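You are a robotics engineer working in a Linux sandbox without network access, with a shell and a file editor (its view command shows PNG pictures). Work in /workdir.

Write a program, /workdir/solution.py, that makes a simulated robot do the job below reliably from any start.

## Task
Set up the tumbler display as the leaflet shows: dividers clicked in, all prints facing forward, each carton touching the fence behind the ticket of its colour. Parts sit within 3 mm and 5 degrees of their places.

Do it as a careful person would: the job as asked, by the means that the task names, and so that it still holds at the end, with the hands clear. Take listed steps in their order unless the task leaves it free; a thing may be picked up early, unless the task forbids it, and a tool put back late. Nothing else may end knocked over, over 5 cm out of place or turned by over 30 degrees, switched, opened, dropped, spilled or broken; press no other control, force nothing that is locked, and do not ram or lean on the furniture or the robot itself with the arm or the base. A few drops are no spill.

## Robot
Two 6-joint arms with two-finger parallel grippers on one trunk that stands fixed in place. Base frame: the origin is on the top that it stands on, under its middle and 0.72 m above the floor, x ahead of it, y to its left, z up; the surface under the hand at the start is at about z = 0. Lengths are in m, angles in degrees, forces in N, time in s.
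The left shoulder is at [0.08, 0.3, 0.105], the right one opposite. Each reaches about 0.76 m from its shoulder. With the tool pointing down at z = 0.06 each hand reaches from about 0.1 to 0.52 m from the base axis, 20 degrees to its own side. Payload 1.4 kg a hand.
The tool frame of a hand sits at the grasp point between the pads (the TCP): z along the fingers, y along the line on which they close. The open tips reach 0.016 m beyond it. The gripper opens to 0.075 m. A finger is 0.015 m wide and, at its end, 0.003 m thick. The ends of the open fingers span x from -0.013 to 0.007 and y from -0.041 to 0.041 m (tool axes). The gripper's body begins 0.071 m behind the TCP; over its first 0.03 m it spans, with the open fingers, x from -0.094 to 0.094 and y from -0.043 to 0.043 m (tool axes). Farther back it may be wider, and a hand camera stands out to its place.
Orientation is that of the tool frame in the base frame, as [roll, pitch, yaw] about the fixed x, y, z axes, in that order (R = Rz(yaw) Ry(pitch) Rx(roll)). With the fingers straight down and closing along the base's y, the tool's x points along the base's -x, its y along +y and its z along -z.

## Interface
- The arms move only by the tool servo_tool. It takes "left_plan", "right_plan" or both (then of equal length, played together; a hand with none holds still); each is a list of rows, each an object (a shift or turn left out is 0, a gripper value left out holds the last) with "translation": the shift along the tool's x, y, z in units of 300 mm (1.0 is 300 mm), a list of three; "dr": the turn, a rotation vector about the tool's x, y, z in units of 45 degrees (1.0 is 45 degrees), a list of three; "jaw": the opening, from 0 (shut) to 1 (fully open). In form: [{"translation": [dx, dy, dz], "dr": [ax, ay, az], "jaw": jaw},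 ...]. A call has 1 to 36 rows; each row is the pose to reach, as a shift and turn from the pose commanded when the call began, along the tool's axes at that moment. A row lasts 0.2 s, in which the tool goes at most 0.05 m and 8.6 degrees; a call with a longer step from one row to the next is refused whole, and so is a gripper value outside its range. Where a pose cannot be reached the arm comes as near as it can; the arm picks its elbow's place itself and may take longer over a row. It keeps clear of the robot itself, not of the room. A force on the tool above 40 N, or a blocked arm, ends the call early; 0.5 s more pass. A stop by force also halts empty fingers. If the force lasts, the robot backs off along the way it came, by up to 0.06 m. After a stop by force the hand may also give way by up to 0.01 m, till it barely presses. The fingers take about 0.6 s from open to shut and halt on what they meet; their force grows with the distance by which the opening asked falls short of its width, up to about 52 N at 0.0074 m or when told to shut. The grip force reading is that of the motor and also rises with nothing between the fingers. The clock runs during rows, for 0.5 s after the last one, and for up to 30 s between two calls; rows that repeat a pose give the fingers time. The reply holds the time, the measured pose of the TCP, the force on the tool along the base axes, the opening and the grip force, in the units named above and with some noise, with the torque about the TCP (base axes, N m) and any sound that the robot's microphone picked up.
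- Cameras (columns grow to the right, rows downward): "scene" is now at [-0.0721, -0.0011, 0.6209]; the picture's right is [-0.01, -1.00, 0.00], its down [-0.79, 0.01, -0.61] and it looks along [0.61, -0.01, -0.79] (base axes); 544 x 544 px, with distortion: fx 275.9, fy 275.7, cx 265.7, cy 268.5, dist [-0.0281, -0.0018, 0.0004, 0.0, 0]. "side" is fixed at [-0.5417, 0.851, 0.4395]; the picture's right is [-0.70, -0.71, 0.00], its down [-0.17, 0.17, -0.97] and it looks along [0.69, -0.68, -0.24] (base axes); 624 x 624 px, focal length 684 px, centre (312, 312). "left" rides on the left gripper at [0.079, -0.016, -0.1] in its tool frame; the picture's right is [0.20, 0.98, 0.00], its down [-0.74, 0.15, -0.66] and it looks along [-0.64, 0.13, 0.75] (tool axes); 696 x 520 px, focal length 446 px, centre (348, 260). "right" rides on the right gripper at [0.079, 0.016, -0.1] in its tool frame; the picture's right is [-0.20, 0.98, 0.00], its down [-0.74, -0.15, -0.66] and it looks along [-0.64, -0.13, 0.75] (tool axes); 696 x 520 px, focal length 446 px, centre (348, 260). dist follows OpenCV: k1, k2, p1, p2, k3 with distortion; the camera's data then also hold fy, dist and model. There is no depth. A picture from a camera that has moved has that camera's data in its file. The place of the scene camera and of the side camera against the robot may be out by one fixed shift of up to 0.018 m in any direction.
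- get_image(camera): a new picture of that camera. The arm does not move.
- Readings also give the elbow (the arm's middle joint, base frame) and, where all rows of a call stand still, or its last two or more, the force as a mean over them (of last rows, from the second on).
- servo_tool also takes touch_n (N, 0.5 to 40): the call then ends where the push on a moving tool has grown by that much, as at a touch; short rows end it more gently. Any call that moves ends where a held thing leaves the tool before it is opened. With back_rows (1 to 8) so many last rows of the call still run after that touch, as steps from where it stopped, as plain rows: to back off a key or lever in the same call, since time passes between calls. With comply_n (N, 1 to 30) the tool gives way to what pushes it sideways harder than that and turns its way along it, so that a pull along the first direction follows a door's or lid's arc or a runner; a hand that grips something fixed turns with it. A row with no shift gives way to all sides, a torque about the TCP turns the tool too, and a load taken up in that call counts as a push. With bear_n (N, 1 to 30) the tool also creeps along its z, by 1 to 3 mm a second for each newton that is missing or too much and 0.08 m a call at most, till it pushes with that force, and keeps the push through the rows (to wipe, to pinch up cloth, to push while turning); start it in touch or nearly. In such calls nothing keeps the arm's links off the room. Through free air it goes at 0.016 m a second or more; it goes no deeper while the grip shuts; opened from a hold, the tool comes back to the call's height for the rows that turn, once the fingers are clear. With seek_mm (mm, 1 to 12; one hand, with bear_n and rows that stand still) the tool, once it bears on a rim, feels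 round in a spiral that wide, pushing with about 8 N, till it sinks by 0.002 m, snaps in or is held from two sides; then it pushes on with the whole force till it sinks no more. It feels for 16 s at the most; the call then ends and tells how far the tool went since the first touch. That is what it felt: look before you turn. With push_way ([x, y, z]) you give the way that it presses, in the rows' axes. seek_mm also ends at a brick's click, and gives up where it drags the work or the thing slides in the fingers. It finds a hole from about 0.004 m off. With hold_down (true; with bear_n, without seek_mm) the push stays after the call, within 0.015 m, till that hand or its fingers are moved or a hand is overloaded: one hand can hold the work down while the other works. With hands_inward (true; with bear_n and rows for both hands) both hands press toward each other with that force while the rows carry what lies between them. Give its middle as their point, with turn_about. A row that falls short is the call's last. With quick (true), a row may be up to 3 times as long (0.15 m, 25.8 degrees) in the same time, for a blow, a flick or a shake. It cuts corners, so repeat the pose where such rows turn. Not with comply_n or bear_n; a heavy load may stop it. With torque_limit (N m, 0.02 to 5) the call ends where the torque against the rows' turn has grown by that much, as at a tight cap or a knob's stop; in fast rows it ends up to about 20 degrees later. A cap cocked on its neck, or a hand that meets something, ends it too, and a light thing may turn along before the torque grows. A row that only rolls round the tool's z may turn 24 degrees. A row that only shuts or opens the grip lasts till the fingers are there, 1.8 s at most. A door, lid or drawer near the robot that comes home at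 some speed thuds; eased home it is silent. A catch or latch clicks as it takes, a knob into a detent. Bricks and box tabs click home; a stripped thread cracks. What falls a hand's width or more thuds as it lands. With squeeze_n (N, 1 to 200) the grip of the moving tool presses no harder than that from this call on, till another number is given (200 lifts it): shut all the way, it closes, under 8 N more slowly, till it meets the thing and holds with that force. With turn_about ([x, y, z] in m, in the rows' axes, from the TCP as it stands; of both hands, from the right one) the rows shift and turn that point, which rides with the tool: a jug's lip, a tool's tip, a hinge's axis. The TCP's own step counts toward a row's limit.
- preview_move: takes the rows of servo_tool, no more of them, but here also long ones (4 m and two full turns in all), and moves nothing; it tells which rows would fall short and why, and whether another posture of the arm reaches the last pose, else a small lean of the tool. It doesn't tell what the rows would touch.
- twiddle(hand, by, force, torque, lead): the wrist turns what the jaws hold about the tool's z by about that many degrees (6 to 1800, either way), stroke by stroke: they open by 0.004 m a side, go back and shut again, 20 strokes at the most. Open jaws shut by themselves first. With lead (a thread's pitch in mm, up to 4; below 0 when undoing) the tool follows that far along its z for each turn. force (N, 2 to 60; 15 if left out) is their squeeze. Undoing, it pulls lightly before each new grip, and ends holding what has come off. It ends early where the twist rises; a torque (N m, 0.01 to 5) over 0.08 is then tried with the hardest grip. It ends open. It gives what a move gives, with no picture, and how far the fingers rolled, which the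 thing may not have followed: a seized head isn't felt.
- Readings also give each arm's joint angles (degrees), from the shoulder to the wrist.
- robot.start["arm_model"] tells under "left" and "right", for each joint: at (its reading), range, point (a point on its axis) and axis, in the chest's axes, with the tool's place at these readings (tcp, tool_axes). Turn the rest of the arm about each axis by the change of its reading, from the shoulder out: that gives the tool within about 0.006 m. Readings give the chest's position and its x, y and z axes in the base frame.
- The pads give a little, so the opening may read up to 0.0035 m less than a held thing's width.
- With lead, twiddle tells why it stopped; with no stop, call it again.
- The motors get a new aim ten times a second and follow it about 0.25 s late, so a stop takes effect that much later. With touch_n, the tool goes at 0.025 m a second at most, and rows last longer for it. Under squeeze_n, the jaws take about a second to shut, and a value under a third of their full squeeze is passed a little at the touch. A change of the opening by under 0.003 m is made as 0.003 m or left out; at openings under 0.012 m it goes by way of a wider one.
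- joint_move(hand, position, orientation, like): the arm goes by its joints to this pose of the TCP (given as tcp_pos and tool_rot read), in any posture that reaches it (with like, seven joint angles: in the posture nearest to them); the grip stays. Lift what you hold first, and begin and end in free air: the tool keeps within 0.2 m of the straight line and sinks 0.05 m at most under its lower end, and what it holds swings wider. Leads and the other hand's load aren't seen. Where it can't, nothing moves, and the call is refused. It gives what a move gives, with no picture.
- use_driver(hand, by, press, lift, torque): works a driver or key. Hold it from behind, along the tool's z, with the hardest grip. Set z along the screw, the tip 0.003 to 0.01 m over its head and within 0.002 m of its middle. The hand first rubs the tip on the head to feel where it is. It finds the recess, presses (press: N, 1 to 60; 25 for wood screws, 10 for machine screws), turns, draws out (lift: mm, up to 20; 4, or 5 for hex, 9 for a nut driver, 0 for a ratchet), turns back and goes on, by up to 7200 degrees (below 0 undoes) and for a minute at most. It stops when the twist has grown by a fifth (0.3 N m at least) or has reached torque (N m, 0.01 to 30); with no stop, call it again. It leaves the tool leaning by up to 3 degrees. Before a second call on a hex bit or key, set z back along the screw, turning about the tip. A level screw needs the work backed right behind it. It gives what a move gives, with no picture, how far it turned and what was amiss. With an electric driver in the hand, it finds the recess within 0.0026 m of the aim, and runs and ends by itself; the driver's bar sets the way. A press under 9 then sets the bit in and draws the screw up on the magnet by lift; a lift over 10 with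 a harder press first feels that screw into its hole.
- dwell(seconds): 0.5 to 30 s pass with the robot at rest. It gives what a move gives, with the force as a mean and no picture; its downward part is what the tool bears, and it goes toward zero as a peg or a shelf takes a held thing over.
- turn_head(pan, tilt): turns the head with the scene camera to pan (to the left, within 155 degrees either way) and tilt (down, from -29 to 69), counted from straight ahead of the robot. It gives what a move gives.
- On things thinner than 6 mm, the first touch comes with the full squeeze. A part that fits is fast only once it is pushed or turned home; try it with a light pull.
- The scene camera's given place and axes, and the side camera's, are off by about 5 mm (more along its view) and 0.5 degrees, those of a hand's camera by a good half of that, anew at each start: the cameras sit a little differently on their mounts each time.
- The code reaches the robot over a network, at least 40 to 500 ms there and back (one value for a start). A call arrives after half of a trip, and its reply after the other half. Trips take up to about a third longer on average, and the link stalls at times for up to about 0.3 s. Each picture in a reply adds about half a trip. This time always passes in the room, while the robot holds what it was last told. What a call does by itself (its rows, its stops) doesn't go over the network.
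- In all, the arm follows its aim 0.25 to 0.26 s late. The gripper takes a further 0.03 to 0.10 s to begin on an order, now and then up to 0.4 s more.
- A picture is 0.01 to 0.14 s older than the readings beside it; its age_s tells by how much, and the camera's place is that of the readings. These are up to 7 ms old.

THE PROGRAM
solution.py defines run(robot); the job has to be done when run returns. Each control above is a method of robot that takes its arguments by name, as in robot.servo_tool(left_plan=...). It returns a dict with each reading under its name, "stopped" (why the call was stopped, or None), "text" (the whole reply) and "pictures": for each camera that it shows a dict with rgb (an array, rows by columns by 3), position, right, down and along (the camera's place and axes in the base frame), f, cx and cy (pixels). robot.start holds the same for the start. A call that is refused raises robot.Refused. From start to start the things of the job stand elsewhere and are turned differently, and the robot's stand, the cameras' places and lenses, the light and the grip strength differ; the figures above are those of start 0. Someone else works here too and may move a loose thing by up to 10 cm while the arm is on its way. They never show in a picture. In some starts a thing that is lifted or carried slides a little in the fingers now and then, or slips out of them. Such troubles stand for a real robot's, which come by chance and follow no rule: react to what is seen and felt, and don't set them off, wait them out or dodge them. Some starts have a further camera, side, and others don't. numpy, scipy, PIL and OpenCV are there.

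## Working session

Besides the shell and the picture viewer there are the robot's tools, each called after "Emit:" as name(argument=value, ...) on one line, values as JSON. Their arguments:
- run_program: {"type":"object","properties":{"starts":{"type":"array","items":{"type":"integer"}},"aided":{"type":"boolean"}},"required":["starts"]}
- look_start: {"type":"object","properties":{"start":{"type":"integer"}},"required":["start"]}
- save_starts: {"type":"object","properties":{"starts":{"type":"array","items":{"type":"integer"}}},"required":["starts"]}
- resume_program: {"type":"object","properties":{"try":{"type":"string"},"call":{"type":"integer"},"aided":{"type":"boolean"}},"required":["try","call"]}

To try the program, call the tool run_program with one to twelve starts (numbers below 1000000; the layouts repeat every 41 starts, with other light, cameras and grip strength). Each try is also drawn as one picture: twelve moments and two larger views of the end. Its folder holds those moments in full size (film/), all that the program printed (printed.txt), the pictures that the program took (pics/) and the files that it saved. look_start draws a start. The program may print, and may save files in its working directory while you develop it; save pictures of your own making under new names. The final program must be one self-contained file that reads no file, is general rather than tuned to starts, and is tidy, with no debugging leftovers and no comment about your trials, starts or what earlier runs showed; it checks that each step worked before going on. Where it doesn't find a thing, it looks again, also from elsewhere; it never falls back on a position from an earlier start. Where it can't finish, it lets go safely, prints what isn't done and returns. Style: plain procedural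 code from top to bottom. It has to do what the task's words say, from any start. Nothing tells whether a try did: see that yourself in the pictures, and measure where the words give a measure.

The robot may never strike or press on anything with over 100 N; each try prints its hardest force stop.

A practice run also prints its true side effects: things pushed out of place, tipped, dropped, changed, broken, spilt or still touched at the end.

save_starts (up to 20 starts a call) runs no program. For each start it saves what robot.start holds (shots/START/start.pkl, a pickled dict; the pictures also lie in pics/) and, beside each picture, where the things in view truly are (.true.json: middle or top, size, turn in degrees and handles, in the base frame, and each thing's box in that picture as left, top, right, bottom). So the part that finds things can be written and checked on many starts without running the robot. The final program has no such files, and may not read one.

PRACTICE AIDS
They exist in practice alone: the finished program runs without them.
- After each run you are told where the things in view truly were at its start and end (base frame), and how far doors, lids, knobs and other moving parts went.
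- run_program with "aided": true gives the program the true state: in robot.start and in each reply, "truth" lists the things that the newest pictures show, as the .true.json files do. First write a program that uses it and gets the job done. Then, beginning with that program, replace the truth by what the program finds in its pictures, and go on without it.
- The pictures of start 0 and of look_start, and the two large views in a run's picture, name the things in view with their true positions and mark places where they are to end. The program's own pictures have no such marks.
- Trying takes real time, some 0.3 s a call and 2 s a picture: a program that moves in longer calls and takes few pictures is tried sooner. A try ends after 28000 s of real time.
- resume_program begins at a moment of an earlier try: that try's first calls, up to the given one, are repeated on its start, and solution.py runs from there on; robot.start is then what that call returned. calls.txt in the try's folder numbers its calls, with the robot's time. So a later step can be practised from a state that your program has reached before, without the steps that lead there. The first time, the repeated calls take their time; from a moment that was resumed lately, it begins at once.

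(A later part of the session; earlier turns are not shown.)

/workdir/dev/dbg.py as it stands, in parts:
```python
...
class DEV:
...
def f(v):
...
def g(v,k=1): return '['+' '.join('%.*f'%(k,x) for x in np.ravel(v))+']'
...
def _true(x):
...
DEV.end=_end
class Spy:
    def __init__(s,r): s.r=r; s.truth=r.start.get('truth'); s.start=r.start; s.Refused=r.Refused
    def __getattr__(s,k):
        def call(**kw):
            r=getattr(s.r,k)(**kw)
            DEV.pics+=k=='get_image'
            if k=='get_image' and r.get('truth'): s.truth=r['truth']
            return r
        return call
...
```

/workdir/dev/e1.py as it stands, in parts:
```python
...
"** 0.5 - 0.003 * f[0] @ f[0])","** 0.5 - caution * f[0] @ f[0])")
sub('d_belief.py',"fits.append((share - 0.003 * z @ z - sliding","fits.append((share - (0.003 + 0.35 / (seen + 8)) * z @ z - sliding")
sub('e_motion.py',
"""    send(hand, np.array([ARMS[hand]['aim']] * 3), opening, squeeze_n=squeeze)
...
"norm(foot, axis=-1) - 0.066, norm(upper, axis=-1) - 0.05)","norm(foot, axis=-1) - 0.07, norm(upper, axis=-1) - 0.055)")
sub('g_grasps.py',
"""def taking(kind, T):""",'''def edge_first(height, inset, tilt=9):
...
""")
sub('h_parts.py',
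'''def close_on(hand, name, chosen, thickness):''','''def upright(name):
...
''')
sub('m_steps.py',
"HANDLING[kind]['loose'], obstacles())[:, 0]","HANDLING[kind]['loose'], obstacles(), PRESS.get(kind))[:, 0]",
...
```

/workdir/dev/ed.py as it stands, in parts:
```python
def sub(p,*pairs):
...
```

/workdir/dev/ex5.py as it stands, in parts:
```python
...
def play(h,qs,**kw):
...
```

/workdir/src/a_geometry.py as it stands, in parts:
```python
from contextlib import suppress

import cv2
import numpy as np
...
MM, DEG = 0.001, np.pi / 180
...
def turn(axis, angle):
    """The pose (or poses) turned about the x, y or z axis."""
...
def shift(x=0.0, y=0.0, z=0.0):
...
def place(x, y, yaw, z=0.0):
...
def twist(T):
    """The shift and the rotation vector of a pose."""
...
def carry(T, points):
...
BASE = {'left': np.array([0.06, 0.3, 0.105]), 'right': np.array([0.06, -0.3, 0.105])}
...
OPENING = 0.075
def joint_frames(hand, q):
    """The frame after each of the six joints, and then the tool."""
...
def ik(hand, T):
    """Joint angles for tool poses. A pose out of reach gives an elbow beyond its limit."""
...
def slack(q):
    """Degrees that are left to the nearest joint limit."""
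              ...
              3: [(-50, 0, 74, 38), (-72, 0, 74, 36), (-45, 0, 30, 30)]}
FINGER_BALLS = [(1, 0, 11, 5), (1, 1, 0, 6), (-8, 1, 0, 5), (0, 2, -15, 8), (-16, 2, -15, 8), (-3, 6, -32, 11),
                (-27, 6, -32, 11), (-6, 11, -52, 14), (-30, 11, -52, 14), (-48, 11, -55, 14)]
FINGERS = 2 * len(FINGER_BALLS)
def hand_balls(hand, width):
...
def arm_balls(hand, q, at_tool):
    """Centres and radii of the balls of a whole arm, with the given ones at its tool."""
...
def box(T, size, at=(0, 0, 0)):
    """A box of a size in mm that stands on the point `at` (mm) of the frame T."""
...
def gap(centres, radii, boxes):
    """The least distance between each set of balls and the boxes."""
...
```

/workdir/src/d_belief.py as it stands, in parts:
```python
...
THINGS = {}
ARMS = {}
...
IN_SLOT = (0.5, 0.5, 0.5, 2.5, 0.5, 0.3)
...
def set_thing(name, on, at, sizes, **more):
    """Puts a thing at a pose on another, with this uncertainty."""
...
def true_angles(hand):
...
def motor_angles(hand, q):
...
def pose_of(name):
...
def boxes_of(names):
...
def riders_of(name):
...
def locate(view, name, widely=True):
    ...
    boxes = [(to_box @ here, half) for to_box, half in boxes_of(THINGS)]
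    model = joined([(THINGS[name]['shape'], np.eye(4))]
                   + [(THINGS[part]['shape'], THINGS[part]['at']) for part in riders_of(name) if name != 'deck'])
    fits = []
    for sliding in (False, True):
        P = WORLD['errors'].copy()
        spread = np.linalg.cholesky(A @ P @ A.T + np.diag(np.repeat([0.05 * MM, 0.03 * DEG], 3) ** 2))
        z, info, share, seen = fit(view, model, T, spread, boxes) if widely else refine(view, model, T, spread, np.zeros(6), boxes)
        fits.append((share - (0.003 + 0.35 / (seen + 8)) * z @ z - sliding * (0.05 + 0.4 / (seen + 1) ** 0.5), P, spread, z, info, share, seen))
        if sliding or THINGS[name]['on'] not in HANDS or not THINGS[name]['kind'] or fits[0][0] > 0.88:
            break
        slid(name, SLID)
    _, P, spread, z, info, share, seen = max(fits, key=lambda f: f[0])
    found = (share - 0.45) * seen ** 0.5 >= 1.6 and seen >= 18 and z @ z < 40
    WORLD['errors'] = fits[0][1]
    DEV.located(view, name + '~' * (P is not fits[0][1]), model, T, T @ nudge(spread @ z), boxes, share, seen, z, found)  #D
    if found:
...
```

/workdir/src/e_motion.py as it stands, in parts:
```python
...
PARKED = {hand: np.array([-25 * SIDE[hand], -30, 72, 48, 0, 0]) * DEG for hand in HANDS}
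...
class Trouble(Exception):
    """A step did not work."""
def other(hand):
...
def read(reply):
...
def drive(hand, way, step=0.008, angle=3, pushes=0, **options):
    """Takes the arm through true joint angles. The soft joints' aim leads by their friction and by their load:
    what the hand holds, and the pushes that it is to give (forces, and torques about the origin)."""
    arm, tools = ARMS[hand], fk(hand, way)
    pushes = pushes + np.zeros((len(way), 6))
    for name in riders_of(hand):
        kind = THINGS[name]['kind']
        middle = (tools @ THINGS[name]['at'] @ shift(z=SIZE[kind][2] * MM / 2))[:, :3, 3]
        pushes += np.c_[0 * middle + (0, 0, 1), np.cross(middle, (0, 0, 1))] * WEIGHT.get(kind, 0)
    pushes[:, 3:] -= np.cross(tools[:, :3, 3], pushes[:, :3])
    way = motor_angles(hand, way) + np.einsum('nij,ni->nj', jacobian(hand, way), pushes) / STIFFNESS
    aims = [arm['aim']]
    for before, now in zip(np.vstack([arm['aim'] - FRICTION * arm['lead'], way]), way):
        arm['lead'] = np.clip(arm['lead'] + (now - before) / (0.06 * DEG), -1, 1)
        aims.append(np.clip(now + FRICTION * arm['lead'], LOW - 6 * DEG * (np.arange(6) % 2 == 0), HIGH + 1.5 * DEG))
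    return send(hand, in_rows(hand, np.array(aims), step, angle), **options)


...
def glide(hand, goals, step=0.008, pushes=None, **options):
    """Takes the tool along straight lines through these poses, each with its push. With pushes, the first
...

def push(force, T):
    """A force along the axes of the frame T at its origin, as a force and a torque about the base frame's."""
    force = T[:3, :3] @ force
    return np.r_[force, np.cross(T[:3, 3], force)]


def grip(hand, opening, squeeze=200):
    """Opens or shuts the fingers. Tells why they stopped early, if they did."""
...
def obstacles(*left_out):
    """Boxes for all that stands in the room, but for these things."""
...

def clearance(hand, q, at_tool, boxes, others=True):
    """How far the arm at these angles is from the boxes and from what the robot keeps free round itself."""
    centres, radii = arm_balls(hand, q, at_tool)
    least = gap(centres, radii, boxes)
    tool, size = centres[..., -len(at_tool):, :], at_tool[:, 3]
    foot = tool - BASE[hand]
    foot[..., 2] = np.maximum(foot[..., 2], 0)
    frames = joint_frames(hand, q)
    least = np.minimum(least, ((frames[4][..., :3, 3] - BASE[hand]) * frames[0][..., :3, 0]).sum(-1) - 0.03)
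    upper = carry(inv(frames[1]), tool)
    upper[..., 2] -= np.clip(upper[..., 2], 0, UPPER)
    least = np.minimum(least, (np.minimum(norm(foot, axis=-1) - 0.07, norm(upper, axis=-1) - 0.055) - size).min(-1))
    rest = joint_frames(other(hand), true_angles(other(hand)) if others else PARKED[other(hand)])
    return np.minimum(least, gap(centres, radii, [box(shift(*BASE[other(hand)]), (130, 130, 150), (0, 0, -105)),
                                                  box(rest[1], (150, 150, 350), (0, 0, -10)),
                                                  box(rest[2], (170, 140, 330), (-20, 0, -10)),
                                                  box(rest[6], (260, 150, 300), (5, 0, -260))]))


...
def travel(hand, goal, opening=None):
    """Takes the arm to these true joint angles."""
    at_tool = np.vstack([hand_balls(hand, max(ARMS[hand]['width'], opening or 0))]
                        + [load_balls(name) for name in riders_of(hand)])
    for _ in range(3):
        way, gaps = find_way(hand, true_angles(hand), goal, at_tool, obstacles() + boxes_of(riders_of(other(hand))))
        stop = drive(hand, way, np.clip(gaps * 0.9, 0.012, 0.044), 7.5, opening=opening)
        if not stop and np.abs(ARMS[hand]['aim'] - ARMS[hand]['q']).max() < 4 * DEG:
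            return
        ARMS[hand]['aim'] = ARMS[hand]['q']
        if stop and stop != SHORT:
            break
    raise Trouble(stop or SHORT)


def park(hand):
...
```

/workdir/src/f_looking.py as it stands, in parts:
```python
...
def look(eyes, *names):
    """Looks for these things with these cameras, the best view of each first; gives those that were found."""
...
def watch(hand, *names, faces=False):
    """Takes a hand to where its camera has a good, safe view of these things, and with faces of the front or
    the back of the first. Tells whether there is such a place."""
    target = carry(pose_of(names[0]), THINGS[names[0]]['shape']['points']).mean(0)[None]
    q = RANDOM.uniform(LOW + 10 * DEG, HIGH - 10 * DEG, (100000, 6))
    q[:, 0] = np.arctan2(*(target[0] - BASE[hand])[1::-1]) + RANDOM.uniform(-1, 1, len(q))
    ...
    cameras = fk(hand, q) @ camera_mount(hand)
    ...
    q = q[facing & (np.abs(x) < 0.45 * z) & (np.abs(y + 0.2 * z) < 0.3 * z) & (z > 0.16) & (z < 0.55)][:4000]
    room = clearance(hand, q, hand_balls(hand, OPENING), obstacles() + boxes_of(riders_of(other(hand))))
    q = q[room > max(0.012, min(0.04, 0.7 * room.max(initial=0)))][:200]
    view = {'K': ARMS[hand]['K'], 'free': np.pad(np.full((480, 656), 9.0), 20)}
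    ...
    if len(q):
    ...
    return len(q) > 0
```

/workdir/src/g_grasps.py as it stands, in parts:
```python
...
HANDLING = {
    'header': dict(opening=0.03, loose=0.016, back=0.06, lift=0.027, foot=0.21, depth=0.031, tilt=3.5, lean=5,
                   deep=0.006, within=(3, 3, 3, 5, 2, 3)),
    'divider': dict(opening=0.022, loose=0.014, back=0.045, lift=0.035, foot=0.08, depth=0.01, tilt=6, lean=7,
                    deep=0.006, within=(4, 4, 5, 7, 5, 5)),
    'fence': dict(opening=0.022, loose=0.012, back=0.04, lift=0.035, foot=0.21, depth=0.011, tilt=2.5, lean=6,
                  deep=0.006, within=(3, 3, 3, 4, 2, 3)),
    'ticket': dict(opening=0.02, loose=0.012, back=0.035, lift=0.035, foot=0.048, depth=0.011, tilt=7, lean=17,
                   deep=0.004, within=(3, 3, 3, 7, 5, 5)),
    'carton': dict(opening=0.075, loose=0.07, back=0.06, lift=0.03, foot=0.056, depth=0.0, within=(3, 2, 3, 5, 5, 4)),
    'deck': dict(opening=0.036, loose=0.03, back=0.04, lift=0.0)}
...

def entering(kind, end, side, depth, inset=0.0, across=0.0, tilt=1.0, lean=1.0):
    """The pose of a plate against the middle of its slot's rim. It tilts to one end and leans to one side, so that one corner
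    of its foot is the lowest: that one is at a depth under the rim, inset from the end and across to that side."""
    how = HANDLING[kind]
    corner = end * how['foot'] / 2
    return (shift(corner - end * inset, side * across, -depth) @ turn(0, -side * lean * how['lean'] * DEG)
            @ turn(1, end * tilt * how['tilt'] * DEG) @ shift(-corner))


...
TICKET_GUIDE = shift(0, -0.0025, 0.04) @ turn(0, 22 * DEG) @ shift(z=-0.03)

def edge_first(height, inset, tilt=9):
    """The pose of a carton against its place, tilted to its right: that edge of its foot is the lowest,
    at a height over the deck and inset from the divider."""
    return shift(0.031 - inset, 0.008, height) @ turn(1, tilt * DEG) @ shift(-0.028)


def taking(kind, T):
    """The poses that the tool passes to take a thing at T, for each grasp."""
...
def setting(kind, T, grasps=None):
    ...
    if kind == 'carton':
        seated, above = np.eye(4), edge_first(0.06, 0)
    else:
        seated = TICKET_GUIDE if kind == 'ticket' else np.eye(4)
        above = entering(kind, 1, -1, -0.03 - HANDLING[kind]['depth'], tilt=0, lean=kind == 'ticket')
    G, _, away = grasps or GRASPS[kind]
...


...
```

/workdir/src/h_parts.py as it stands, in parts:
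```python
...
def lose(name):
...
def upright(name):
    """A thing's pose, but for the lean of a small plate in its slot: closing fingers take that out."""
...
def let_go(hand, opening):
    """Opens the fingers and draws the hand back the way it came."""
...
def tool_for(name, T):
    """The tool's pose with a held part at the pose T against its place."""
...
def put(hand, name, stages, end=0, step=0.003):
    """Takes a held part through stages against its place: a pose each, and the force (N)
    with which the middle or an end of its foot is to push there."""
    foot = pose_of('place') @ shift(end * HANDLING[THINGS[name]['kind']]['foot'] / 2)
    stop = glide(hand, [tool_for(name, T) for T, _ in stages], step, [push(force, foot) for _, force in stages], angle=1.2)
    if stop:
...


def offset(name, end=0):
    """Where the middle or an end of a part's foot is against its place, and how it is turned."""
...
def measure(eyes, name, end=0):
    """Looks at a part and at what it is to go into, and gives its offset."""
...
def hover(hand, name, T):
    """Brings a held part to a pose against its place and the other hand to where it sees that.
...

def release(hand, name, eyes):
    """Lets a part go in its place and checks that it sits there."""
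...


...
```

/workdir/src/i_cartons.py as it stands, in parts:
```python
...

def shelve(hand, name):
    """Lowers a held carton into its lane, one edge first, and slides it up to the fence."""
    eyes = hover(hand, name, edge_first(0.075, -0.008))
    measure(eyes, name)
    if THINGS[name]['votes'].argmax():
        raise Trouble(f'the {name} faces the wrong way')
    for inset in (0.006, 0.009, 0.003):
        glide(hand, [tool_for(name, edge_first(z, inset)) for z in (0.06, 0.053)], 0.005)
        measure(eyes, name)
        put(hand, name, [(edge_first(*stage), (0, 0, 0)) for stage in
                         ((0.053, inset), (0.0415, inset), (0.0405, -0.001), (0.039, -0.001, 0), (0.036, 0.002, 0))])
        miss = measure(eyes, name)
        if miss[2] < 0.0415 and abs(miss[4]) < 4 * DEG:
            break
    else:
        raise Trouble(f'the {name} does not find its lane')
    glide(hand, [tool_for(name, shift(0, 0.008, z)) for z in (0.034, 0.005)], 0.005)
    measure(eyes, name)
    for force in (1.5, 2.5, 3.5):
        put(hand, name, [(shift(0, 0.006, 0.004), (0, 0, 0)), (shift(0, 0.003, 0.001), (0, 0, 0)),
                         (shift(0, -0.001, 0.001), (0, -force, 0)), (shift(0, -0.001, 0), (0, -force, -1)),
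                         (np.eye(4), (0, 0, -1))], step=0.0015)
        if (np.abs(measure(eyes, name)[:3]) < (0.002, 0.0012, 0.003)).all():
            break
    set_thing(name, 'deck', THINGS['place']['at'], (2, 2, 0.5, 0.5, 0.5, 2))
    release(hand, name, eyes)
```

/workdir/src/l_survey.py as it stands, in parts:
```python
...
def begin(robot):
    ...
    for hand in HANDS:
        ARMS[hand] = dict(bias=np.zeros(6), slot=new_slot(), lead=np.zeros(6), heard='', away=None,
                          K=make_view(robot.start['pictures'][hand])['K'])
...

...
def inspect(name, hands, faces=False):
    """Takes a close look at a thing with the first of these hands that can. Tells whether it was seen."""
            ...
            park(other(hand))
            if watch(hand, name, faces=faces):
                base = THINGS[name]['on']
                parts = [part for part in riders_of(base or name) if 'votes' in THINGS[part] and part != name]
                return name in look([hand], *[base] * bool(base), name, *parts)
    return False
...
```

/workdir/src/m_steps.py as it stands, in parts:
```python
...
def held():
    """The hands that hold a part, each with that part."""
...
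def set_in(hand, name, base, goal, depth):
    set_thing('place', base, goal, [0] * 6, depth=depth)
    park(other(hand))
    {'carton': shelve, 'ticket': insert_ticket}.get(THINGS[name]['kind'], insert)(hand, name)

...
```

```bash
cd /workdir; F=$(cat dev/F); S=$(cat dev/S); sed -n '1150,1212p' runs/026_start220/out.txt | grep "$F\|ticket" | sed "$S" | cut -c1-120 | head -44; echo; sed -n '815,856p' runs/026_start220/out.txt | grep "$F" | sed "$S" | cut -c1-120
```

```text
DONE ticket 3 [0.1 -0.2 -0.2 | -0.1 -0.2 -0.2]
PLAN ticket 1 66 0.976944831873971 right [0.0 0.0 37.0 | 0.0 180.0 0.0]
    v531 right ticket rack ok 0.85/204 z=1.5 [1.1 2.5 2.8 | -0.3 -0.4 0.1]
    v531 right ticket 1 ok 0.93/71 z=0.8 [-0.1 -0.1 -0.5 | -0.2 -0.2 0.2]
    v532 right ticket rack ok 0.85/199 z=0.8 [-0.3 -0.2 0.2 | -0.1 -0.2 0.0]
    v532 right ticket 1 ok 0.93/71 z=0.4 [0.0 -0.0 -0.2 | 0.0 -0.1 0.0]
  gripped 0.0022 [-4.1 -0.3 -1.0 | -0.4 0.0 0.5]
    v533 right ticket 1 ok 0.88/54 z=0.8 [0.0 0.2 -1.4 | 0.2 -0.5 -0.1]
  ways [14.3 10.7] 1 -1
    watch left ('ticket 1', 'deck') 200 [16.37 17.16 17.30]
    v535 right ticket 1 ok 0.95/54 z=0.6 [0.3 -0.1 -0.5 | -0.1 -0.0 -0.1]
    v536 left  ticket 1 ok 0.77/42 z=0.8 [0.1 0.4 1.0 | -0.2 0.3 -0.1]
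  offset [0.1 -1.4 44.5 | 16.3 6.3 0.4] [([-1.4,  0.2, -0.9])]
  TRUE ticket 1 [69.1 -82.2 73.0] believed [68.3 -82.3 72.2] tilt 17 yaw 1 
    v538 right ticket 1 ok 0.94/54 z=0.3 [-0.0 -0.0 -0.3 | -0.1 0.0 0.1]
    v539 left  ticket 1 MISS 0.75/21 z=0.3 [-0.1 0.1 0.3 | -0.0 -0.0 -0.0]
  offset [-1.7 -1.4 17.8 | 16.5 6.4 0.7] [([ 2. ,  0. , -0.2])]
  TRUE ticket 1 [67.1 -82.5 46.0] believed [66.6 -82.5 45.5] tilt 18 yaw 2 
    v541 right ticket 1 ok 0.94/54 z=0.3 [0.3 -0.1 -0.4 | -0.1 -0.1 0.0]
    v542 left  ticket 1~ MISS 0.64/25 z=0.2 [-0.5 -0.0 1.7 | -0.0 -0.0 -0.0]
  offset [8.1 -6.5 9.7 | 16.5 5.4 0.5] [([-3.6, -0.2,  1.6])]
  TRUE ticket 1 [75.9 -87.3 38.0] believed [76.0 -87.3 37.0] tilt 18 yaw 1 
    v544 right ticket 1 ok 0.95/54 z=0.1 [0.0 -0.0 -0.1 | 0.0 0.0 0.0]
    v545 left  ticket 1~ MISS 0.98/9 z=0.1 [0.3 0.0 1.0 | -0.0 0.4 -0.0]
  offset [1.5 -2.9 17.8 | 16.4 6.0 0.6] [([ 1.5,  0.2, -0.1])]
  TRUE ticket 1 [70.4 -84.0 46.0] believed [69.7 -83.8 45.4] tilt 18 yaw 2 
    v547 right ticket 1 ok 0.94/45 z=0.4 [0.1 -0.0 -0.2 | -0.1 0.1 -0.0]
    v548 left  ticket 1~ MISS 0.66/25 z=0.3 [-0.6 -0.0 2.7 | 0.0 0.5 -0.0]
  offset [18.0 -11.4 2.2 | 15.2 3.9 0.9] [([-1.3, -1.3, -0.5])]
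  TRUE ticket 1 [85.6 -92.0 30.0] believed [85.3 -92.0 29.0] tilt 16 yaw 2 
    v550 right ticket 1 ok 0.95/41 z=0.1 [0.0 -0.0 -0.0 | -0.0 -0.1 0.0]
    v551 left  ticket 1 MISS 0.73/11 z=1.2 [0.8 -0.2 -2.3 | 0.1 0.2 0.1]
  offset [16.5 -11.6 2.9 | 15.0 -3.0 0.3] [([ 2.5, -1. ,  0. ])]
  TRUE ticket 1 [81.5 -91.5 30.0] believed [81.5 -91.6 28.2] tilt 16 yaw 0 
    v553 right ticket 1 MISS 0.43/69 z=2.1 [-0.5 -1.6 -1.9 | 8.3 -0.4 -0.1]
    v554 left  ticket 1 MISS 0.00/0 z=0.0 [0.0 -0.0 -0.0 | 0.0 -0.0 -0.0]
    v555 right ticket 1 MISS 0.44/70 z=2.1 [-0.7 -1.4 -2.0 | 8.5 -0.4 -0.1]
    v556 scene ticket 1 MISS 0.00/0 z=0.0 [0.0 0.0 0.0 | -0.0 -0.0 0.0]
    v557 left  ticket 1 MISS 0.00/0 z=0.0 [0.0 0.0 0.0 | 0.0 -0.0 0.0]
RAISE 6 the ticket 1 is not where it was @ persist do_step set_in insert_ticket measure lose call 730
Trouble: the ticket 1 is not where it was

  offset [11.2 7.4 80.4 | 0.6 9.1 0.7] [([-0.4,  0. , -0.8])]
  TRUE blue carton [85.0 -15.3 160.0] believed [87.1 -15.7 160.1] tilt 9 yaw 1 
  offset [-3.3 8.8 58.4 | 0.8 9.1 -0.3] [([5.3, 1.7, 1.7])]
  TRUE blue carton [70.7 -14.3 138.0] believed [72.6 -14.5 138.1] tilt 9 yaw 0 
  offset [0.2 7.3 37.5 | 0.6 0.2 0.6] [([3.1, 0.7, 1.7])]
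  TRUE blue carton [64.6 -14.1 119.0] believed [66.4 -15.8 118.0] tilt 1 yaw 0 
  offset [1.4 9.3 7.0 | 0.7 -1.1 0.2] [([ 0.3, -0.8,  0.7])]
  TRUE blue carton [64.3 -12.2 89.0] believed [66.2 -13.9 87.5] tilt 1 yaw 0 
  offset [1.1 0.5 -1.6 | 0.4 -0.5 -0.0] [([-2.4, -1. , -2.1])]
  TRUE blue carton [63.5 -20.4 81.0] believed [66.6 -22.4 78.9] tilt 1 yaw -1 
  offset [-0.7 2.7 -0.3 | -0.3 0.1 -0.4] []
  TRUE blue carton [64.3 -19.2 81.0] believed [65.4 -19.5 80.2] tilt 0 yaw -1 
RAISE 4 the blue carton does not sit right @ run persist do_step set_in shelve release call 527
```

```bash
cd /workdir/dev; cp -r ../src /tmp/src_ctx6a; cat > e2.py <<'E'
from ed import sub
sub('e_motion.py',
"    way = motor_angles(hand, way) + np.einsum(","    way = motor_angles(hand, way) + arm['trim'] + np.einsum(",
'''def push(force, T):''','''def settle(hand, goal, point):
    """Takes the tool through free air to a pose, and trims the aim until the readings put a point that rides with
    the tool (base frame, at that pose) in its place."""
    arm = ARMS[hand]
    for _ in range(5):
        if glide(hand, [pose_of(hand), goal], 0.005, np.zeros((2, 6))):
            raise Trouble('the hand met something')
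        miss = carry(pose_of(hand) @ inv(goal), point[None])[0] - point
        DEV.say('    settle', f(miss), g(arm['trim'] / DEG, 2))  #D
        if norm(miss) < 0.001:
            break
        arm['trim'] = np.clip(arm['trim'] + 0.7 * (ik(hand, goal) - true_angles(hand)), -0.8 * DEG, 0.8 * DEG)


def push(force, T):''',
'''def clearance(hand, q, at_tool, boxes, others=True):''','''def arm_boxes(hand, q):
    """The room that the other arm must leave to this one."""
    frames = joint_frames(hand, q)
    return [box(shift(*BASE[hand]), (130, 130, 150), (0, 0, -105)), box(frames[1], (150, 150, 350), (0, 0, -10)),
            box(frames[2], (170, 140, 330), (-20, 0, -10)), box(frames[6], (260, 150, 300), (5, 0, -260))]


def clearance(hand, q, at_tool, boxes, others=True):''',
'''    rest = joint_frames(other(hand), true_angles(other(hand)) if others else PARKED[other(hand)])
    return np.minimum(least, gap(centres, radii, [box(shift(*BASE[other(hand)]), (130, 130, 150), (0, 0, -105)),
                                                  box(rest[1], (150, 150, 350), (0, 0, -10)),
                                                  box(rest[2], (170, 140, 330), (-20, 0, -10)),
                                                  box(rest[6], (260, 150, 300), (5, 0, -260))]))
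''','''    rest = true_angles(other(hand)) if others else PARKED[other(hand)]
    return np.minimum(least, gap(centres, radii, arm_boxes(other(hand), rest)))
''',
"    for _ in range(3):\n        way, gaps = find_way","    ARMS[hand]['trim'] = np.zeros(6)\n    for _ in range(3):\n        way, gaps = find_way")
sub('l_survey.py',"lead=np.zeros(6), heard=''","lead=np.zeros(6), trim=np.zeros(6), heard=''",
"""            if watch(hand, name, faces=faces):
                base = THINGS[name]['on']
""","""            base = THINGS[name]['on']
            if watch(hand, name, *[base] * bool(base), faces=faces):
""")
sub('a_geometry.py',"(0, 2, -15, 8), (-16, 2, -15, 8), (-3, 6, -32, 11),\n                (-27, 6, -32, 11), (-6,",
"(0, 2, -15, 8), (-16, 2, -15, 8), (-27, 1, -16, 5),\n                (-3, 6, -32, 11), (-27, 6, -32, 11), (-40, 2, -31, 6), (-6,")
sub('f_looking.py',
"    room = clearance(hand, q, hand_balls(hand, OPENING), obstacles() + boxes_of(riders_of(other(hand))))\n",
"    room = clearance(hand, q, hand_balls(hand, OPENING), obstacles() + boxes_of(riders_of(other(hand))))\n"
"    room *= gap(*arm_balls(hand, q, hand_balls(hand, OPENING)), arm_boxes(other(hand), true_angles(other(hand)))) > 0.06\n")
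sub('d_belief.py',"sliding * (0.05 + 0.4 / (seen + 1) ** 0.5)","sliding * (0.04 + 7 / (seen + 1))")
sub('g_grasps.py',
'''def entering(kind, end, side, depth, inset=0.0, across=0.0, tilt=1.0, lean=1.0):
    """The pose of a plate against the middle of its slot's rim. It tilts to one end and leans to one side, so that one corner
    of its foot is the lowest: that one is at a depth under the rim, inset from the end and across to that side."""
    how = HANDLING[kind]
    corner = end * how['foot'] / 2
    return (shift(corner - end * inset, side * across, -depth) @ turn(0, -side * lean * how['lean'] * DEG)
            @ turn(1, end * tilt * how['tilt'] * DEG) @ shift(-corner))
''','''def entering(kind, end, side, at, tilt=1.0, lean=1.0):
    """The pose of a part against its place. It tilts to one end and leans to one side, so that one corner of its
    foot is the lowest; that corner is this far from where it is to end."""
    how = HANDLING[kind]
    corner = shift(end * how['foot'] / 2)
    return (corner @ shift(*at) @ turn(0, -side * lean * how['lean'] * DEG)
            @ turn(1, end * tilt * how['tilt'] * DEG) @ inv(corner))
''',
'''def edge_first(height, inset, tilt=9):
    """The pose of a carton against its place, tilted to its right: that edge of its foot is the lowest,
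    at a height over the deck and inset from the divider."""
    return shift(0.031 - inset, 0.008, height) @ turn(1, tilt * DEG) @ shift(-0.028)


''','',
"edge_first(0.06, 0)","entering(kind, 1, 1, (0.003, 0.008, 0.06), lean=0)",
"above = entering(kind, 1, -1, -0.03 - HANDLING[kind]['depth'], tilt=0, lean=kind == 'ticket')","above = entering(kind, 1, -1, (0, 0, 0.03 + HANDLING[kind]['depth']), 0, kind == 'ticket')",
"foot=0.056, depth=0.0, within=(3, 2, 3, 5, 5, 4)),","foot=0.056, depth=0.0, tilt=9, lean=2.5,\n                   within=(3.5, 2, 3, 5, 5, 4.5)),",
"deep=0.004, within","deep=0.003, within")
s=open('/workdir/src/h_parts.py').read()
s=s[:s.index('def release(')]+'''def feel(hand, name, end, pose_for, at, way, most, load=0.0, far=0.012, drop=1.0):
    """Slides a corner of a held part from a point along a way, bearing down with a load (N), until it has gone far,
    has dropped by so much, or holds against the most push. Gives where it got to and whether it was held."""
    way, start, force = np.array(way), offset(name, end)[:3], 0.0
    now = start
    for _ in range(30):
        aim = at + way * ((now - at) @ way + 0.0015)
        put(hand, name, [(pose_for(aim), force * way - (0, 0, load))], end)
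        before, now = now, offset(name, end)[:3]
        gone = (now - before) @ way
        force = max(0.0, force + 0.5 * (gone < 0.0007) - 0.4 * (gone > 0.0025))
        DEV.trail.append(np.r_[now / MM, force])  #D
        if force > most or (now - start) @ way > far or start[2] - now[2] > drop:
            break
    DEV.felt(way, start, force > most)  #D
    return now, force > most


def find_slot(hand, name):
    """Lowers one corner of a held plate beside its slot, and feels for the slot and then for its end.
    The place is moved to where it was felt. Gives that end and the side that the plate leans to."""
    kind, goal, rim = THINGS[name]['kind'], THINGS['place']['at'], THINGS['place']['depth']
    ways = [(end, side) for end in (-1, 1) for side in (-1, 1) if kind != 'ticket' or side < 0]
    q = ik(hand, np.array([[tool_for(name, entering(kind, *way, (0, 0, z))) for way in ways] for z in (rim + 0.02, rim - 0.005)]))
    room = np.minimum(clearance(hand, q, hand_balls(hand, 0.004), obstacles()) / MM, slack(q)).min(0)
    liking = np.sign(inv(THINGS[name]['at'])[0, 3]) + 2 * goal[1, 0]
    end, side = ways[(np.minimum(room, 12) + [liking * end for end, _ in ways]).argmax()]
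    DEV.say('  ways', g(room), end, side)  #D
    pose_for, inset = partial(entering, kind, end, side), 0.005 - 0.002 * (end * goal[1, 0] < -0.5)
    eyes = hover(hand, name, pose_for((-end * inset, -side * 0.003, rim + 0.03)))
    for back, load in ((0.0035, 1.5), (0.006, 2), (0.002, 2.5), (0.0045, 3)):
        measure(eyes, name, end)
        at = np.array([-end * inset, -side * back, rim + 0.007])
        glide(hand, [tool_for(name, pose_for(at + (0, 0, z))) for z in (0.006, 0.003)], 0.005)
        measure(eyes, name, end)
        settle(hand, tool_for(name, pose_for(at)), (pose_of('place') @ shift(end * HANDLING[kind]['foot'] / 2))[:3, 3] + (0, 0, at[2]))
        top, rests = feel(hand, name, end, pose_for, at, (0, 0, -1), 1.6, far=0.014)
        at[2] = top[2] - 0.001
        now = feel(hand, name, end, pose_for, at, (0, side, 0), 4, load, back + 0.005, 0.002)[0] if rests else top
        if now[2] < top[2] - 0.0012:
            at[1:] = now[1], top[2] - HANDLING[kind]['deep']
            now, stops = feel(hand, name, end, pose_for, at, (end, 0, 0), 3, 0.6, inset + 0.007)
            put(hand, name, [(pose_for((now[0], *at[1:])), (0, 0, -0.6))], end)
            now = offset(name, end)[:3]
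            DEV.say('  felt', f(now - (0, 0, rim)), 'top', f(top - (0, 0, rim)), stops)  #D
            if stops and now[2] < top[2] - 0.0012:
                THINGS['place']['at'] = goal @ shift(now[0] - end * 0.0008, now[1], top[2] - rim)
                return eyes, end, side
        glide(hand, [shift(z=rim + 0.014 - offset(name, end)[2]) @ pose_of(hand)], 0.005)
    raise Trouble(f'the {name} does not find its slot')


def check_seat(name, hands):
    """Takes a close look at a part that was set in, and tells whether it sits right."""
    kind, thing = THINGS[name]['kind'], THINGS[name]
    set_thing('place', thing['on'], thing['home'], [0] * 6)
    set_thing(name, thing['on'], thing['home'], (3, 3, 1, 1, 1, 3) if kind == 'carton' else (1, 0.7, 3, 3.5, 1.5, 0.4))
    if not any(inspect(name, [hand], kind != 'carton') for hand in hands):
        lose(name)
    DEV.say('  seat', name, f(offset(name)))  #D
    DEV.check(name)  #D
    return (np.abs(offset(name)) <= np.array(HANDLING[kind]['within']) * np.repeat([MM, DEG], 3)).all()


def release(hand, name):
    """Lets a part go in its place and checks that it sits there."""
    set_thing(name, THINGS['place']['on'], THINGS[name]['home'], IN_SLOT)
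    let_go(hand, HANDLING[THINGS[name]['kind']]['loose'])
    if not check_seat(name, [hand, other(hand)]):
        raise Trouble(f'the {name} does not sit right')


def insert(hand, name):
    """Sets a held plate into its slot and presses it home; a divider must click. The fence is left with its foot
    against the front of the slot, so that the cartons will stand it upright."""
    kind, rim = THINGS[name]['kind'], THINGS['place']['depth']
    ARMS[hand]['heard'] = ''
    _, end, side = find_slot(hand, name)
    put(hand, name, [(entering(kind, end, side, (end * 0.001, 0, rim - deep), tilt, lean), (end * 2, 0, -1.5))
                     for deep, tilt, lean in ((0.006, 1, 1), (0.006, 1, 0), (0.008, 0, 0))] + [(np.eye(4), (0, 0, -2))], end)
    DEV.say('  level', f(offset(name)))  #D
    if max(offset(name, end)[2] for end in (-1, 1)) > rim - 0.001:
        raise Trouble(f'the {name} sticks on the rim of its slot')
    clicks, before = kind == 'divider' and THINGS['place']['on'] == 'deck', 2
    for force in (12, 18, 24, 30, 35) if clicks else (4, 7, 11):
        put(hand, name, [(np.eye(4), (0, 0, -before)), (np.eye(4), (0, 0, -force))])
        DEV.say('  press', force, f(offset(name)), ARMS[hand]['force'], [x for x in ARMS[hand]['heard'].splitlines() if 'heard' in x])  #D
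        before, home = force, 'snap' in ARMS[hand]['heard'] if clicks else offset(name)[2] < 0.001
        if home:
            break
    rest = turn(0, -3.5 * DEG * THINGS['place']['at'][1, 1] * (kind == 'fence'))
    put(hand, name, [(np.eye(4), (0, 0, -before)), (rest, (0, 0, -1)), (rest, (0, 0, 0))], step=0.006)
    if not home and (clicks or offset(name)[2] > rim / 2):
        raise Trouble(f'the {name} does not go home')
    release(hand, name)


def insert_ticket(hand, name):
    """Puts a ticket's foot into its slot, then nudges it with the opened fingers until it has dropped home
    and stands upright in the slot's play."""
    base, home, rim = THINGS['place']['on'], THINGS[name]['home'], THINGS['place']['depth']
    _, end, side = find_slot(hand, name)
    put(hand, name, [(entering('ticket', end, side, (end * 0.001, 0, rim - 0.004), tilt), (end * 1.5, 0, -1.2)) for tilt in (1, 0, 0)], end)
    DEV.say('  level', f(offset(name)))  #D
    if max(offset(name, end)[2] for end in (-1, 1)) > rim - 0.0008:
        raise Trouble(f'the {name} sticks on the rim of its slot')
    put(hand, name, [(inv(pose_of('place')) @ pose_of(name), (0, 0, 0))])
    guide = TICKET_GUIDE @ inv(THINGS[name]['at'])
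    set_thing(name, base, home, IN_SLOT)
    ARMS[hand]['away'] = inv(guide) @ shift(z=0.03) @ guide
    grip(hand, 0.008)
    for _ in range(3):
        goal = pose_of('place') @ guide
        glide(hand, [pose_of('place') @ shift(y=y) @ guide for y in (0.002, -0.002, 0.001, 0)], 0.002, opening=0.011)
        grip(hand, 0.007)
        for _ in range(4):
            settle(hand, goal, goal[:3, 3])
            set_thing(name, base, home, (0.7, 0.5, 3, 4, 1.5, 0.3))
            lean = twist(inv(home) @ THINGS[name]['at'])[3] if name in look([hand], base, name) else 0
            DEV.say('  lean', g(lean / DEG))  #D
            DEV.check(name)  #D
            if abs(lean) < 2.5 * DEG:
                break
            goal = shift(*pose_of('place')[:3, 1] * np.clip(lean * 0.03, -0.0025, 0.0025)) @ goal
        let_go(hand, 0.016)
        if check_seat(name, [hand, other(hand)]):
            return
        park(other(hand))
        travel(hand, ik(hand, pose_of('place') @ shift(z=0.03) @ guide), 0.02)
        look([hand], base, name)
        ARMS[hand]['away'] = inv(guide) @ shift(z=0.03) @ guide
        glide(hand, [pose_of('place') @ shift(z=z) @ guide for z in (0.015, 0)], 0.004)
    let_go(hand, 0.016)
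    if np.abs(offset(name)[:3]).max() > 0.003:
        raise Trouble(f'the {name} does not sit right')
'''
open('/workdir/src/h_parts.py','w').write(s)
sub('h_parts.py',"    foot = pose_of('place') @ shift(end * HANDLING[THINGS[name]['kind']]['foot'] / 2)\n    stop",
"    foot, stages = pose_of('place') @ shift(end * HANDLING[THINGS[name]['kind']]['foot'] / 2), stages[:1] + stages\n    stop")
sub('a_geometry.py',"from contextlib import suppress\n","from contextlib import suppress\nfrom functools import partial\n")
sub('g_grasps.py',"deep=0.003, within=(3, 3, 3, 7, 5, 5)","deep=0.003, within=(3, 3, 3, 4, 5, 5)","deep=0.006, within=(3, 3, 3, 4, 2, 3)","deep=0.006, within=(3, 3, 3, 8, 2, 3)")
s=open('/workdir/src/i_cartons.py').read()
s=s[:s.index('def shelve(')]+'''def shelve(hand, name):
    """Lowers a held carton into its lane, one edge first, and slides it up to the fence, foot first."""
    pose_for = partial(entering, 'carton', 1, 1)
    eyes = hover(hand, name, pose_for((0.011, 0.008, 0.075), lean=0))
    measure(eyes, name)
    if THINGS[name]['votes'].argmax():
        raise Trouble(f'the {name} faces the wrong way')
    for x in (-0.003, -0.006, 0):
        glide(hand, [tool_for(name, pose_for((x, 0.008, z), lean=0)) for z in (0.06, 0.056)], 0.005)
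        measure(eyes, name)
        settle(hand, tool_for(name, pose_for((x, 0.008, 0.052), lean=0)), pose_of('place')[:3, 3] + (0, 0, 0.052))
        put(hand, name, [(pose_for((x, 0.008, z), tilt, 0), (0, 0, 0)) for x, z, tilt in
                         ((x, 0.052, 1), (x, 0.0415, 1), (0.004, 0.0405, 1), (0.004, 0.039, 0), (0.001, 0.035, 0))])
        miss = measure(eyes, name)
        if miss[2] < 0.0415 and abs(miss[4]) < 4 * DEG:
            break
    else:
        raise Trouble(f'the {name} does not find its lane')
    glide(hand, [tool_for(name, pose_for((0, 0.008, z), 0)) for z in (0.034, 0.007)], 0.005)
    measure(eyes, name)
    push_up(hand, name)
    release(hand, name)


def push_up(hand, name):
    """Feels for the deck under a held carton and then for the fence before it."""
    pose_for, at = partial(entering, 'carton', 0, 1, tilt=0), np.array([0, 0.008, 0.007])
    settle(hand, tool_for(name, pose_for(at)), pose_of('place')[:3, 3])
    at[2] = feel(hand, name, 0, pose_for, at, (0, 0, -1), 1.4, far=0.013)[0][2] + 0.001
    at[1] = feel(hand, name, 0, pose_for, at, (0, -1, 0), 2, far=0.016)[0][1]
    put(hand, name, [(pose_for(at - (0, 0, z), lean=lean), (0, -force, -down)) for z, lean, force, down in
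                     ((0.001, 1, 1, 0.5), (0.002, 0, 0.5, 1), (0.002, 0, 0, 1))], step=0.002)
    DEV.say('  pushed', f(offset(name)))  #D
    DEV.check(name)  #D

'''
open('/workdir/src/i_cartons.py','w').write(s)
sub('m_steps.py',"    set_thing('place', base, goal, [0] * 6, depth=depth)\n","    set_thing('place', base, goal, [0] * 6, depth=depth)\n    THINGS[name]['home'] = goal\n")
sub('./dbg.py',"class Spy:",'''DEV.trail=[]; DEV.placed={}
def _felt(way,start,held):
    k=int(np.abs(way).argmax()); t=np.array(DEV.trail); DEV.trail=[]
    print('  feel',g(way,0),'from',f(start),'to',f(t[-1,:3]*MM),'held' if held else 'free',len(t))
    print('    trail',' '.join('%.1f%s/%.1f'%(r[k],'' if k==2 else ',%.1f'%r[2],r[3]) for r in t))
DEV.felt=_felt
def _moved(tr):
    D=[place(*x['centre'][:2],x['yaw']*DEG) for x in tr if 'deck' in x['name']]
    for x in tr if D else []:
        p=(inv(D[0])@_true(x))[:3,3]/MM; z=[v for k,v in (('carton',81),('ticket',26),('fence',25),('divider',36)) if k in x['name']]
        if z and abs(p[0])<110 and abs(p[1])<86 and abs(p[2]-z[0])<2:
            key=(x['name'],round(p[0]/33)); v=np.r_[p[:2],x['tilt']]; old=DEV.placed.get(key)
            if old is None or (np.abs(v-old)>(2.4,2.2,2.5)).any():
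                if old is not None: print('  MOVED',key,g(old),'->',g(v),'v',DEV.n)
                DEV.placed[key]=v
class Spy:''',"s.truth=r['truth']\n","s.truth=r['truth']; _moved(s.truth)\n")
E
python3 e2.py; python3 build.py; python3 names.py | grep -v 'shadows\|unused . \|unused .* in '; echo '^  offset\|TRUE\|press\|RAISE\|ways\|gripped\|PLAN\|DONE\|stopped\|~ ok\|feel\|felt\|level\|seat\|lean\|pushed\|MOVED' > F
```

```text
unused globals {'restore', 'os', 'move_to', 'grasp_set', 'setup_truth', 'time'}
long lines [148, 587, 588, 621, 818, 928, 932, 967, 1021, 1284, 1320, 1332, 1383, 1399, 1532, 1533, 1570, 1655, 1687, 1991, 1994, 2001, 2014, 2019, 2030, 2056, 2060, 2061, 2062, 2072, 2076, 2085] 2087
```

```bash
cd /workdir; F=$(cat dev/F); S=$(cat dev/S); sed -n '85,108p' runs/026_start205/out.txt | grep -v '^    ' | cut -c1-260; grep -n 'stopped: stopped' runs/026_start20[57]/out.txt | cut -c1-150; sed -n '660,712p' runs/026_start205/out.txt | grep -v '^    v' | sed "$S"| cut -c1-150 | tail -22
```

```text
  drag 1 [28.3 -12.5 0.0 | 0.0 0.0 -0.3] lag [0.0 -0.0 0.0 | -0.0 0.0 0.0] grip [-1.0 1.3 -0.4 | -0.3 5.6 -0.0] 0.0121 [-12.4  -2.8   0.1]
  drag 1 [28.5 -12.6 0.0 | 0.0 0.0 -0.3] lag [-25.8 -11.0 -0.4 | 0.0 0.0 -0.3] grip [-2.4 1.1 -0.6 | -1.5 11.9 0.2] 0.0124 [-18.7  -3.    0.8]
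DRAG right deck [0.0 72.0 38.0 | -180.0 0.0 0.0] 3 of 3 [302.9 24.4 0.0 | 0.0 -0.0 -147.8] [354.0 8.9 0.0 | -0.0 -0.0 -137.5]
  gripped 0.0119 [3.7 -0.9 1.1 | -0.4 0.4 -0.1]
  drag 1 [28.7 -12.4 0.0 | 0.0 0.0 -0.4] lag [0.0 0.0 0.0 | -0.0 0.0 0.0] grip [-0.7 0.8 -0.4 | -0.3 5.4 0.0] 0.0121 [-8.7  0.8  0.4]
  drag 1 [28.8 -12.6 0.0 | 0.0 0.0 -0.3] lag [-26.3 -10.9 -0.3 | 0.0 0.0 -0.3] grip [-2.2 0.7 -0.6 | -1.3 12.3 0.2] 0.0122 [-6.1  6.   0.1]
  stopped: stopped in row 3 (right hand): the force on the tool passed its limit at 40 N (the readings are from after the stop); the commanded pose is now the measured one []
  drag 1 [26.6 -10.8 0.0 | 0.0 0.0 0.3] lag [-52.7 -22.1 -0.5 | 0.0 0.0 -0.6] grip [-4.2 0.7 -0.4 | -1.7 12.3 0.5] 0.0124 [4.  5.6 4.3]
  stopped: stopped in row 5 (right hand): the force on the tool passed its limit at 40 N (the readings are from after the stop); the commanded pose is now the measured one []
RAISE 1 a pose is out of reach @ persist do_step arrange drag_deck let_go glide call 87
Trouble: a pose is out of reach
runs/026_start205/out.txt:72:  stopped: stopped in row 7 (right hand): the force on the tool passed its limit at 48 N (the readings are from after the
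runs/026_start205/out.txt:102:  stopped: stopped in row 3 (right hand): the force on the tool passed its limit at 40 N (the readings are from after th
runs/026_start205/out.txt:106:  stopped: stopped in row 5 (right hand): the force on the tool passed its limit at 40 N (the readings are from after th
runs/026_start207/out.txt:103:  stopped: stopped in row 7 (right hand): the force on the tool passed its limit at 40 N (the readings are from after th
runs/026_start207/out.txt:121:  stopped: stopped in row 7 (right hand): the held thing left the tool; the commanded pose is now the measured one []
runs/026_start207/out.txt:148:  stopped: stopped in row 3 (right hand): the force on the tool passed its limit at 40 N (the readings are from after th
runs/026_start207/out.txt:205:  stopped: stopped in row 5 (right hand): the held thing left the tool; the commanded pose is now the measured one []
  offset [-3.7 2.1 19.4 | 5.8 -1.1 -0.0] [([-0.1,  0.5, -0.6])]
  TRUE fence [-3.2 -52.7 47.0] believed [-4.1 -51.8 46.3] tilt 7 yaw 0 
  offset [-8.9 -2.2 11.0 | 5.6 -0.2 -0.2] [([ 0. , -0.9,  1.1])]
  TRUE fence [-8.2 -56.7 36.0] believed [-9.0 -56.4 36.2] tilt 6 yaw 0 
  offset [-1.3 -0.2 19.8 | 5.9 -1.0 -0.1] [([-0.4,  0.4, -0.7])]
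  TRUE fence [-1.3 -55.2 47.0] believed [-1.7 -54.4 46.6] tilt 7 yaw 0 
  offset [-2.9 -35.7 -0.9 | -1.1 -1.7 -0.0] [([-5. ,  2.8, -1.2])]
  TRUE fence [-2.3 -88.0 27.0] believed [-3.5 -87.3 27.2] tilt 2 yaw 0 
  offset [-3.8 -37.4 -3.2 | -7.2 0.6 -0.0] [([-3.2,  7.7, -1.3])]
  TRUE fence [-3.1 -87.4 22.0] believed [-3.6 -87.1 21.6] tilt 7 yaw 0 
  press 5 [-3.4 -37.2 -6.2 | -7.8 1.0 -0.2] [-1.3  3.2  1.9] []
  offset [-4.2 -37.9 -6.3 | -7.7 1.4 -0.1] [([-1.3,  3.2,  1.9])]
  TRUE fence [-2.3 -88.0 20.0] believed [-3.7 -87.5 18.5] tilt 8 yaw 0 
  offset [0.0 0.3 0.5 | -4.8 -0.1 -0.1] []
  TRUE fence [-1.3 -102.9 9.0] believed [-0.0 -50.2 25.5] tilt 63 yaw 0 [-0.001, 0.018]
    travel right 0 gap [44 79 116 98 52] [43.9] [-25 -30 72 48 0 0]
DONE fence [0.0 0.3 0.5 | -4.8 -0.1 -0.1]
  deck ease [0.00 0.00 0.00 0.00 0.00 0.00] 0.0
PLAN yellow carton -66 -inf left [0.0 0.0 101.8 | 0.0 120.0 0.0]
RAISE 5 no hand can bring the yellow carton to its place @ <module> run run persist do_step fetch call 399
Trouble: no hand can bring the yellow carton to its place
```

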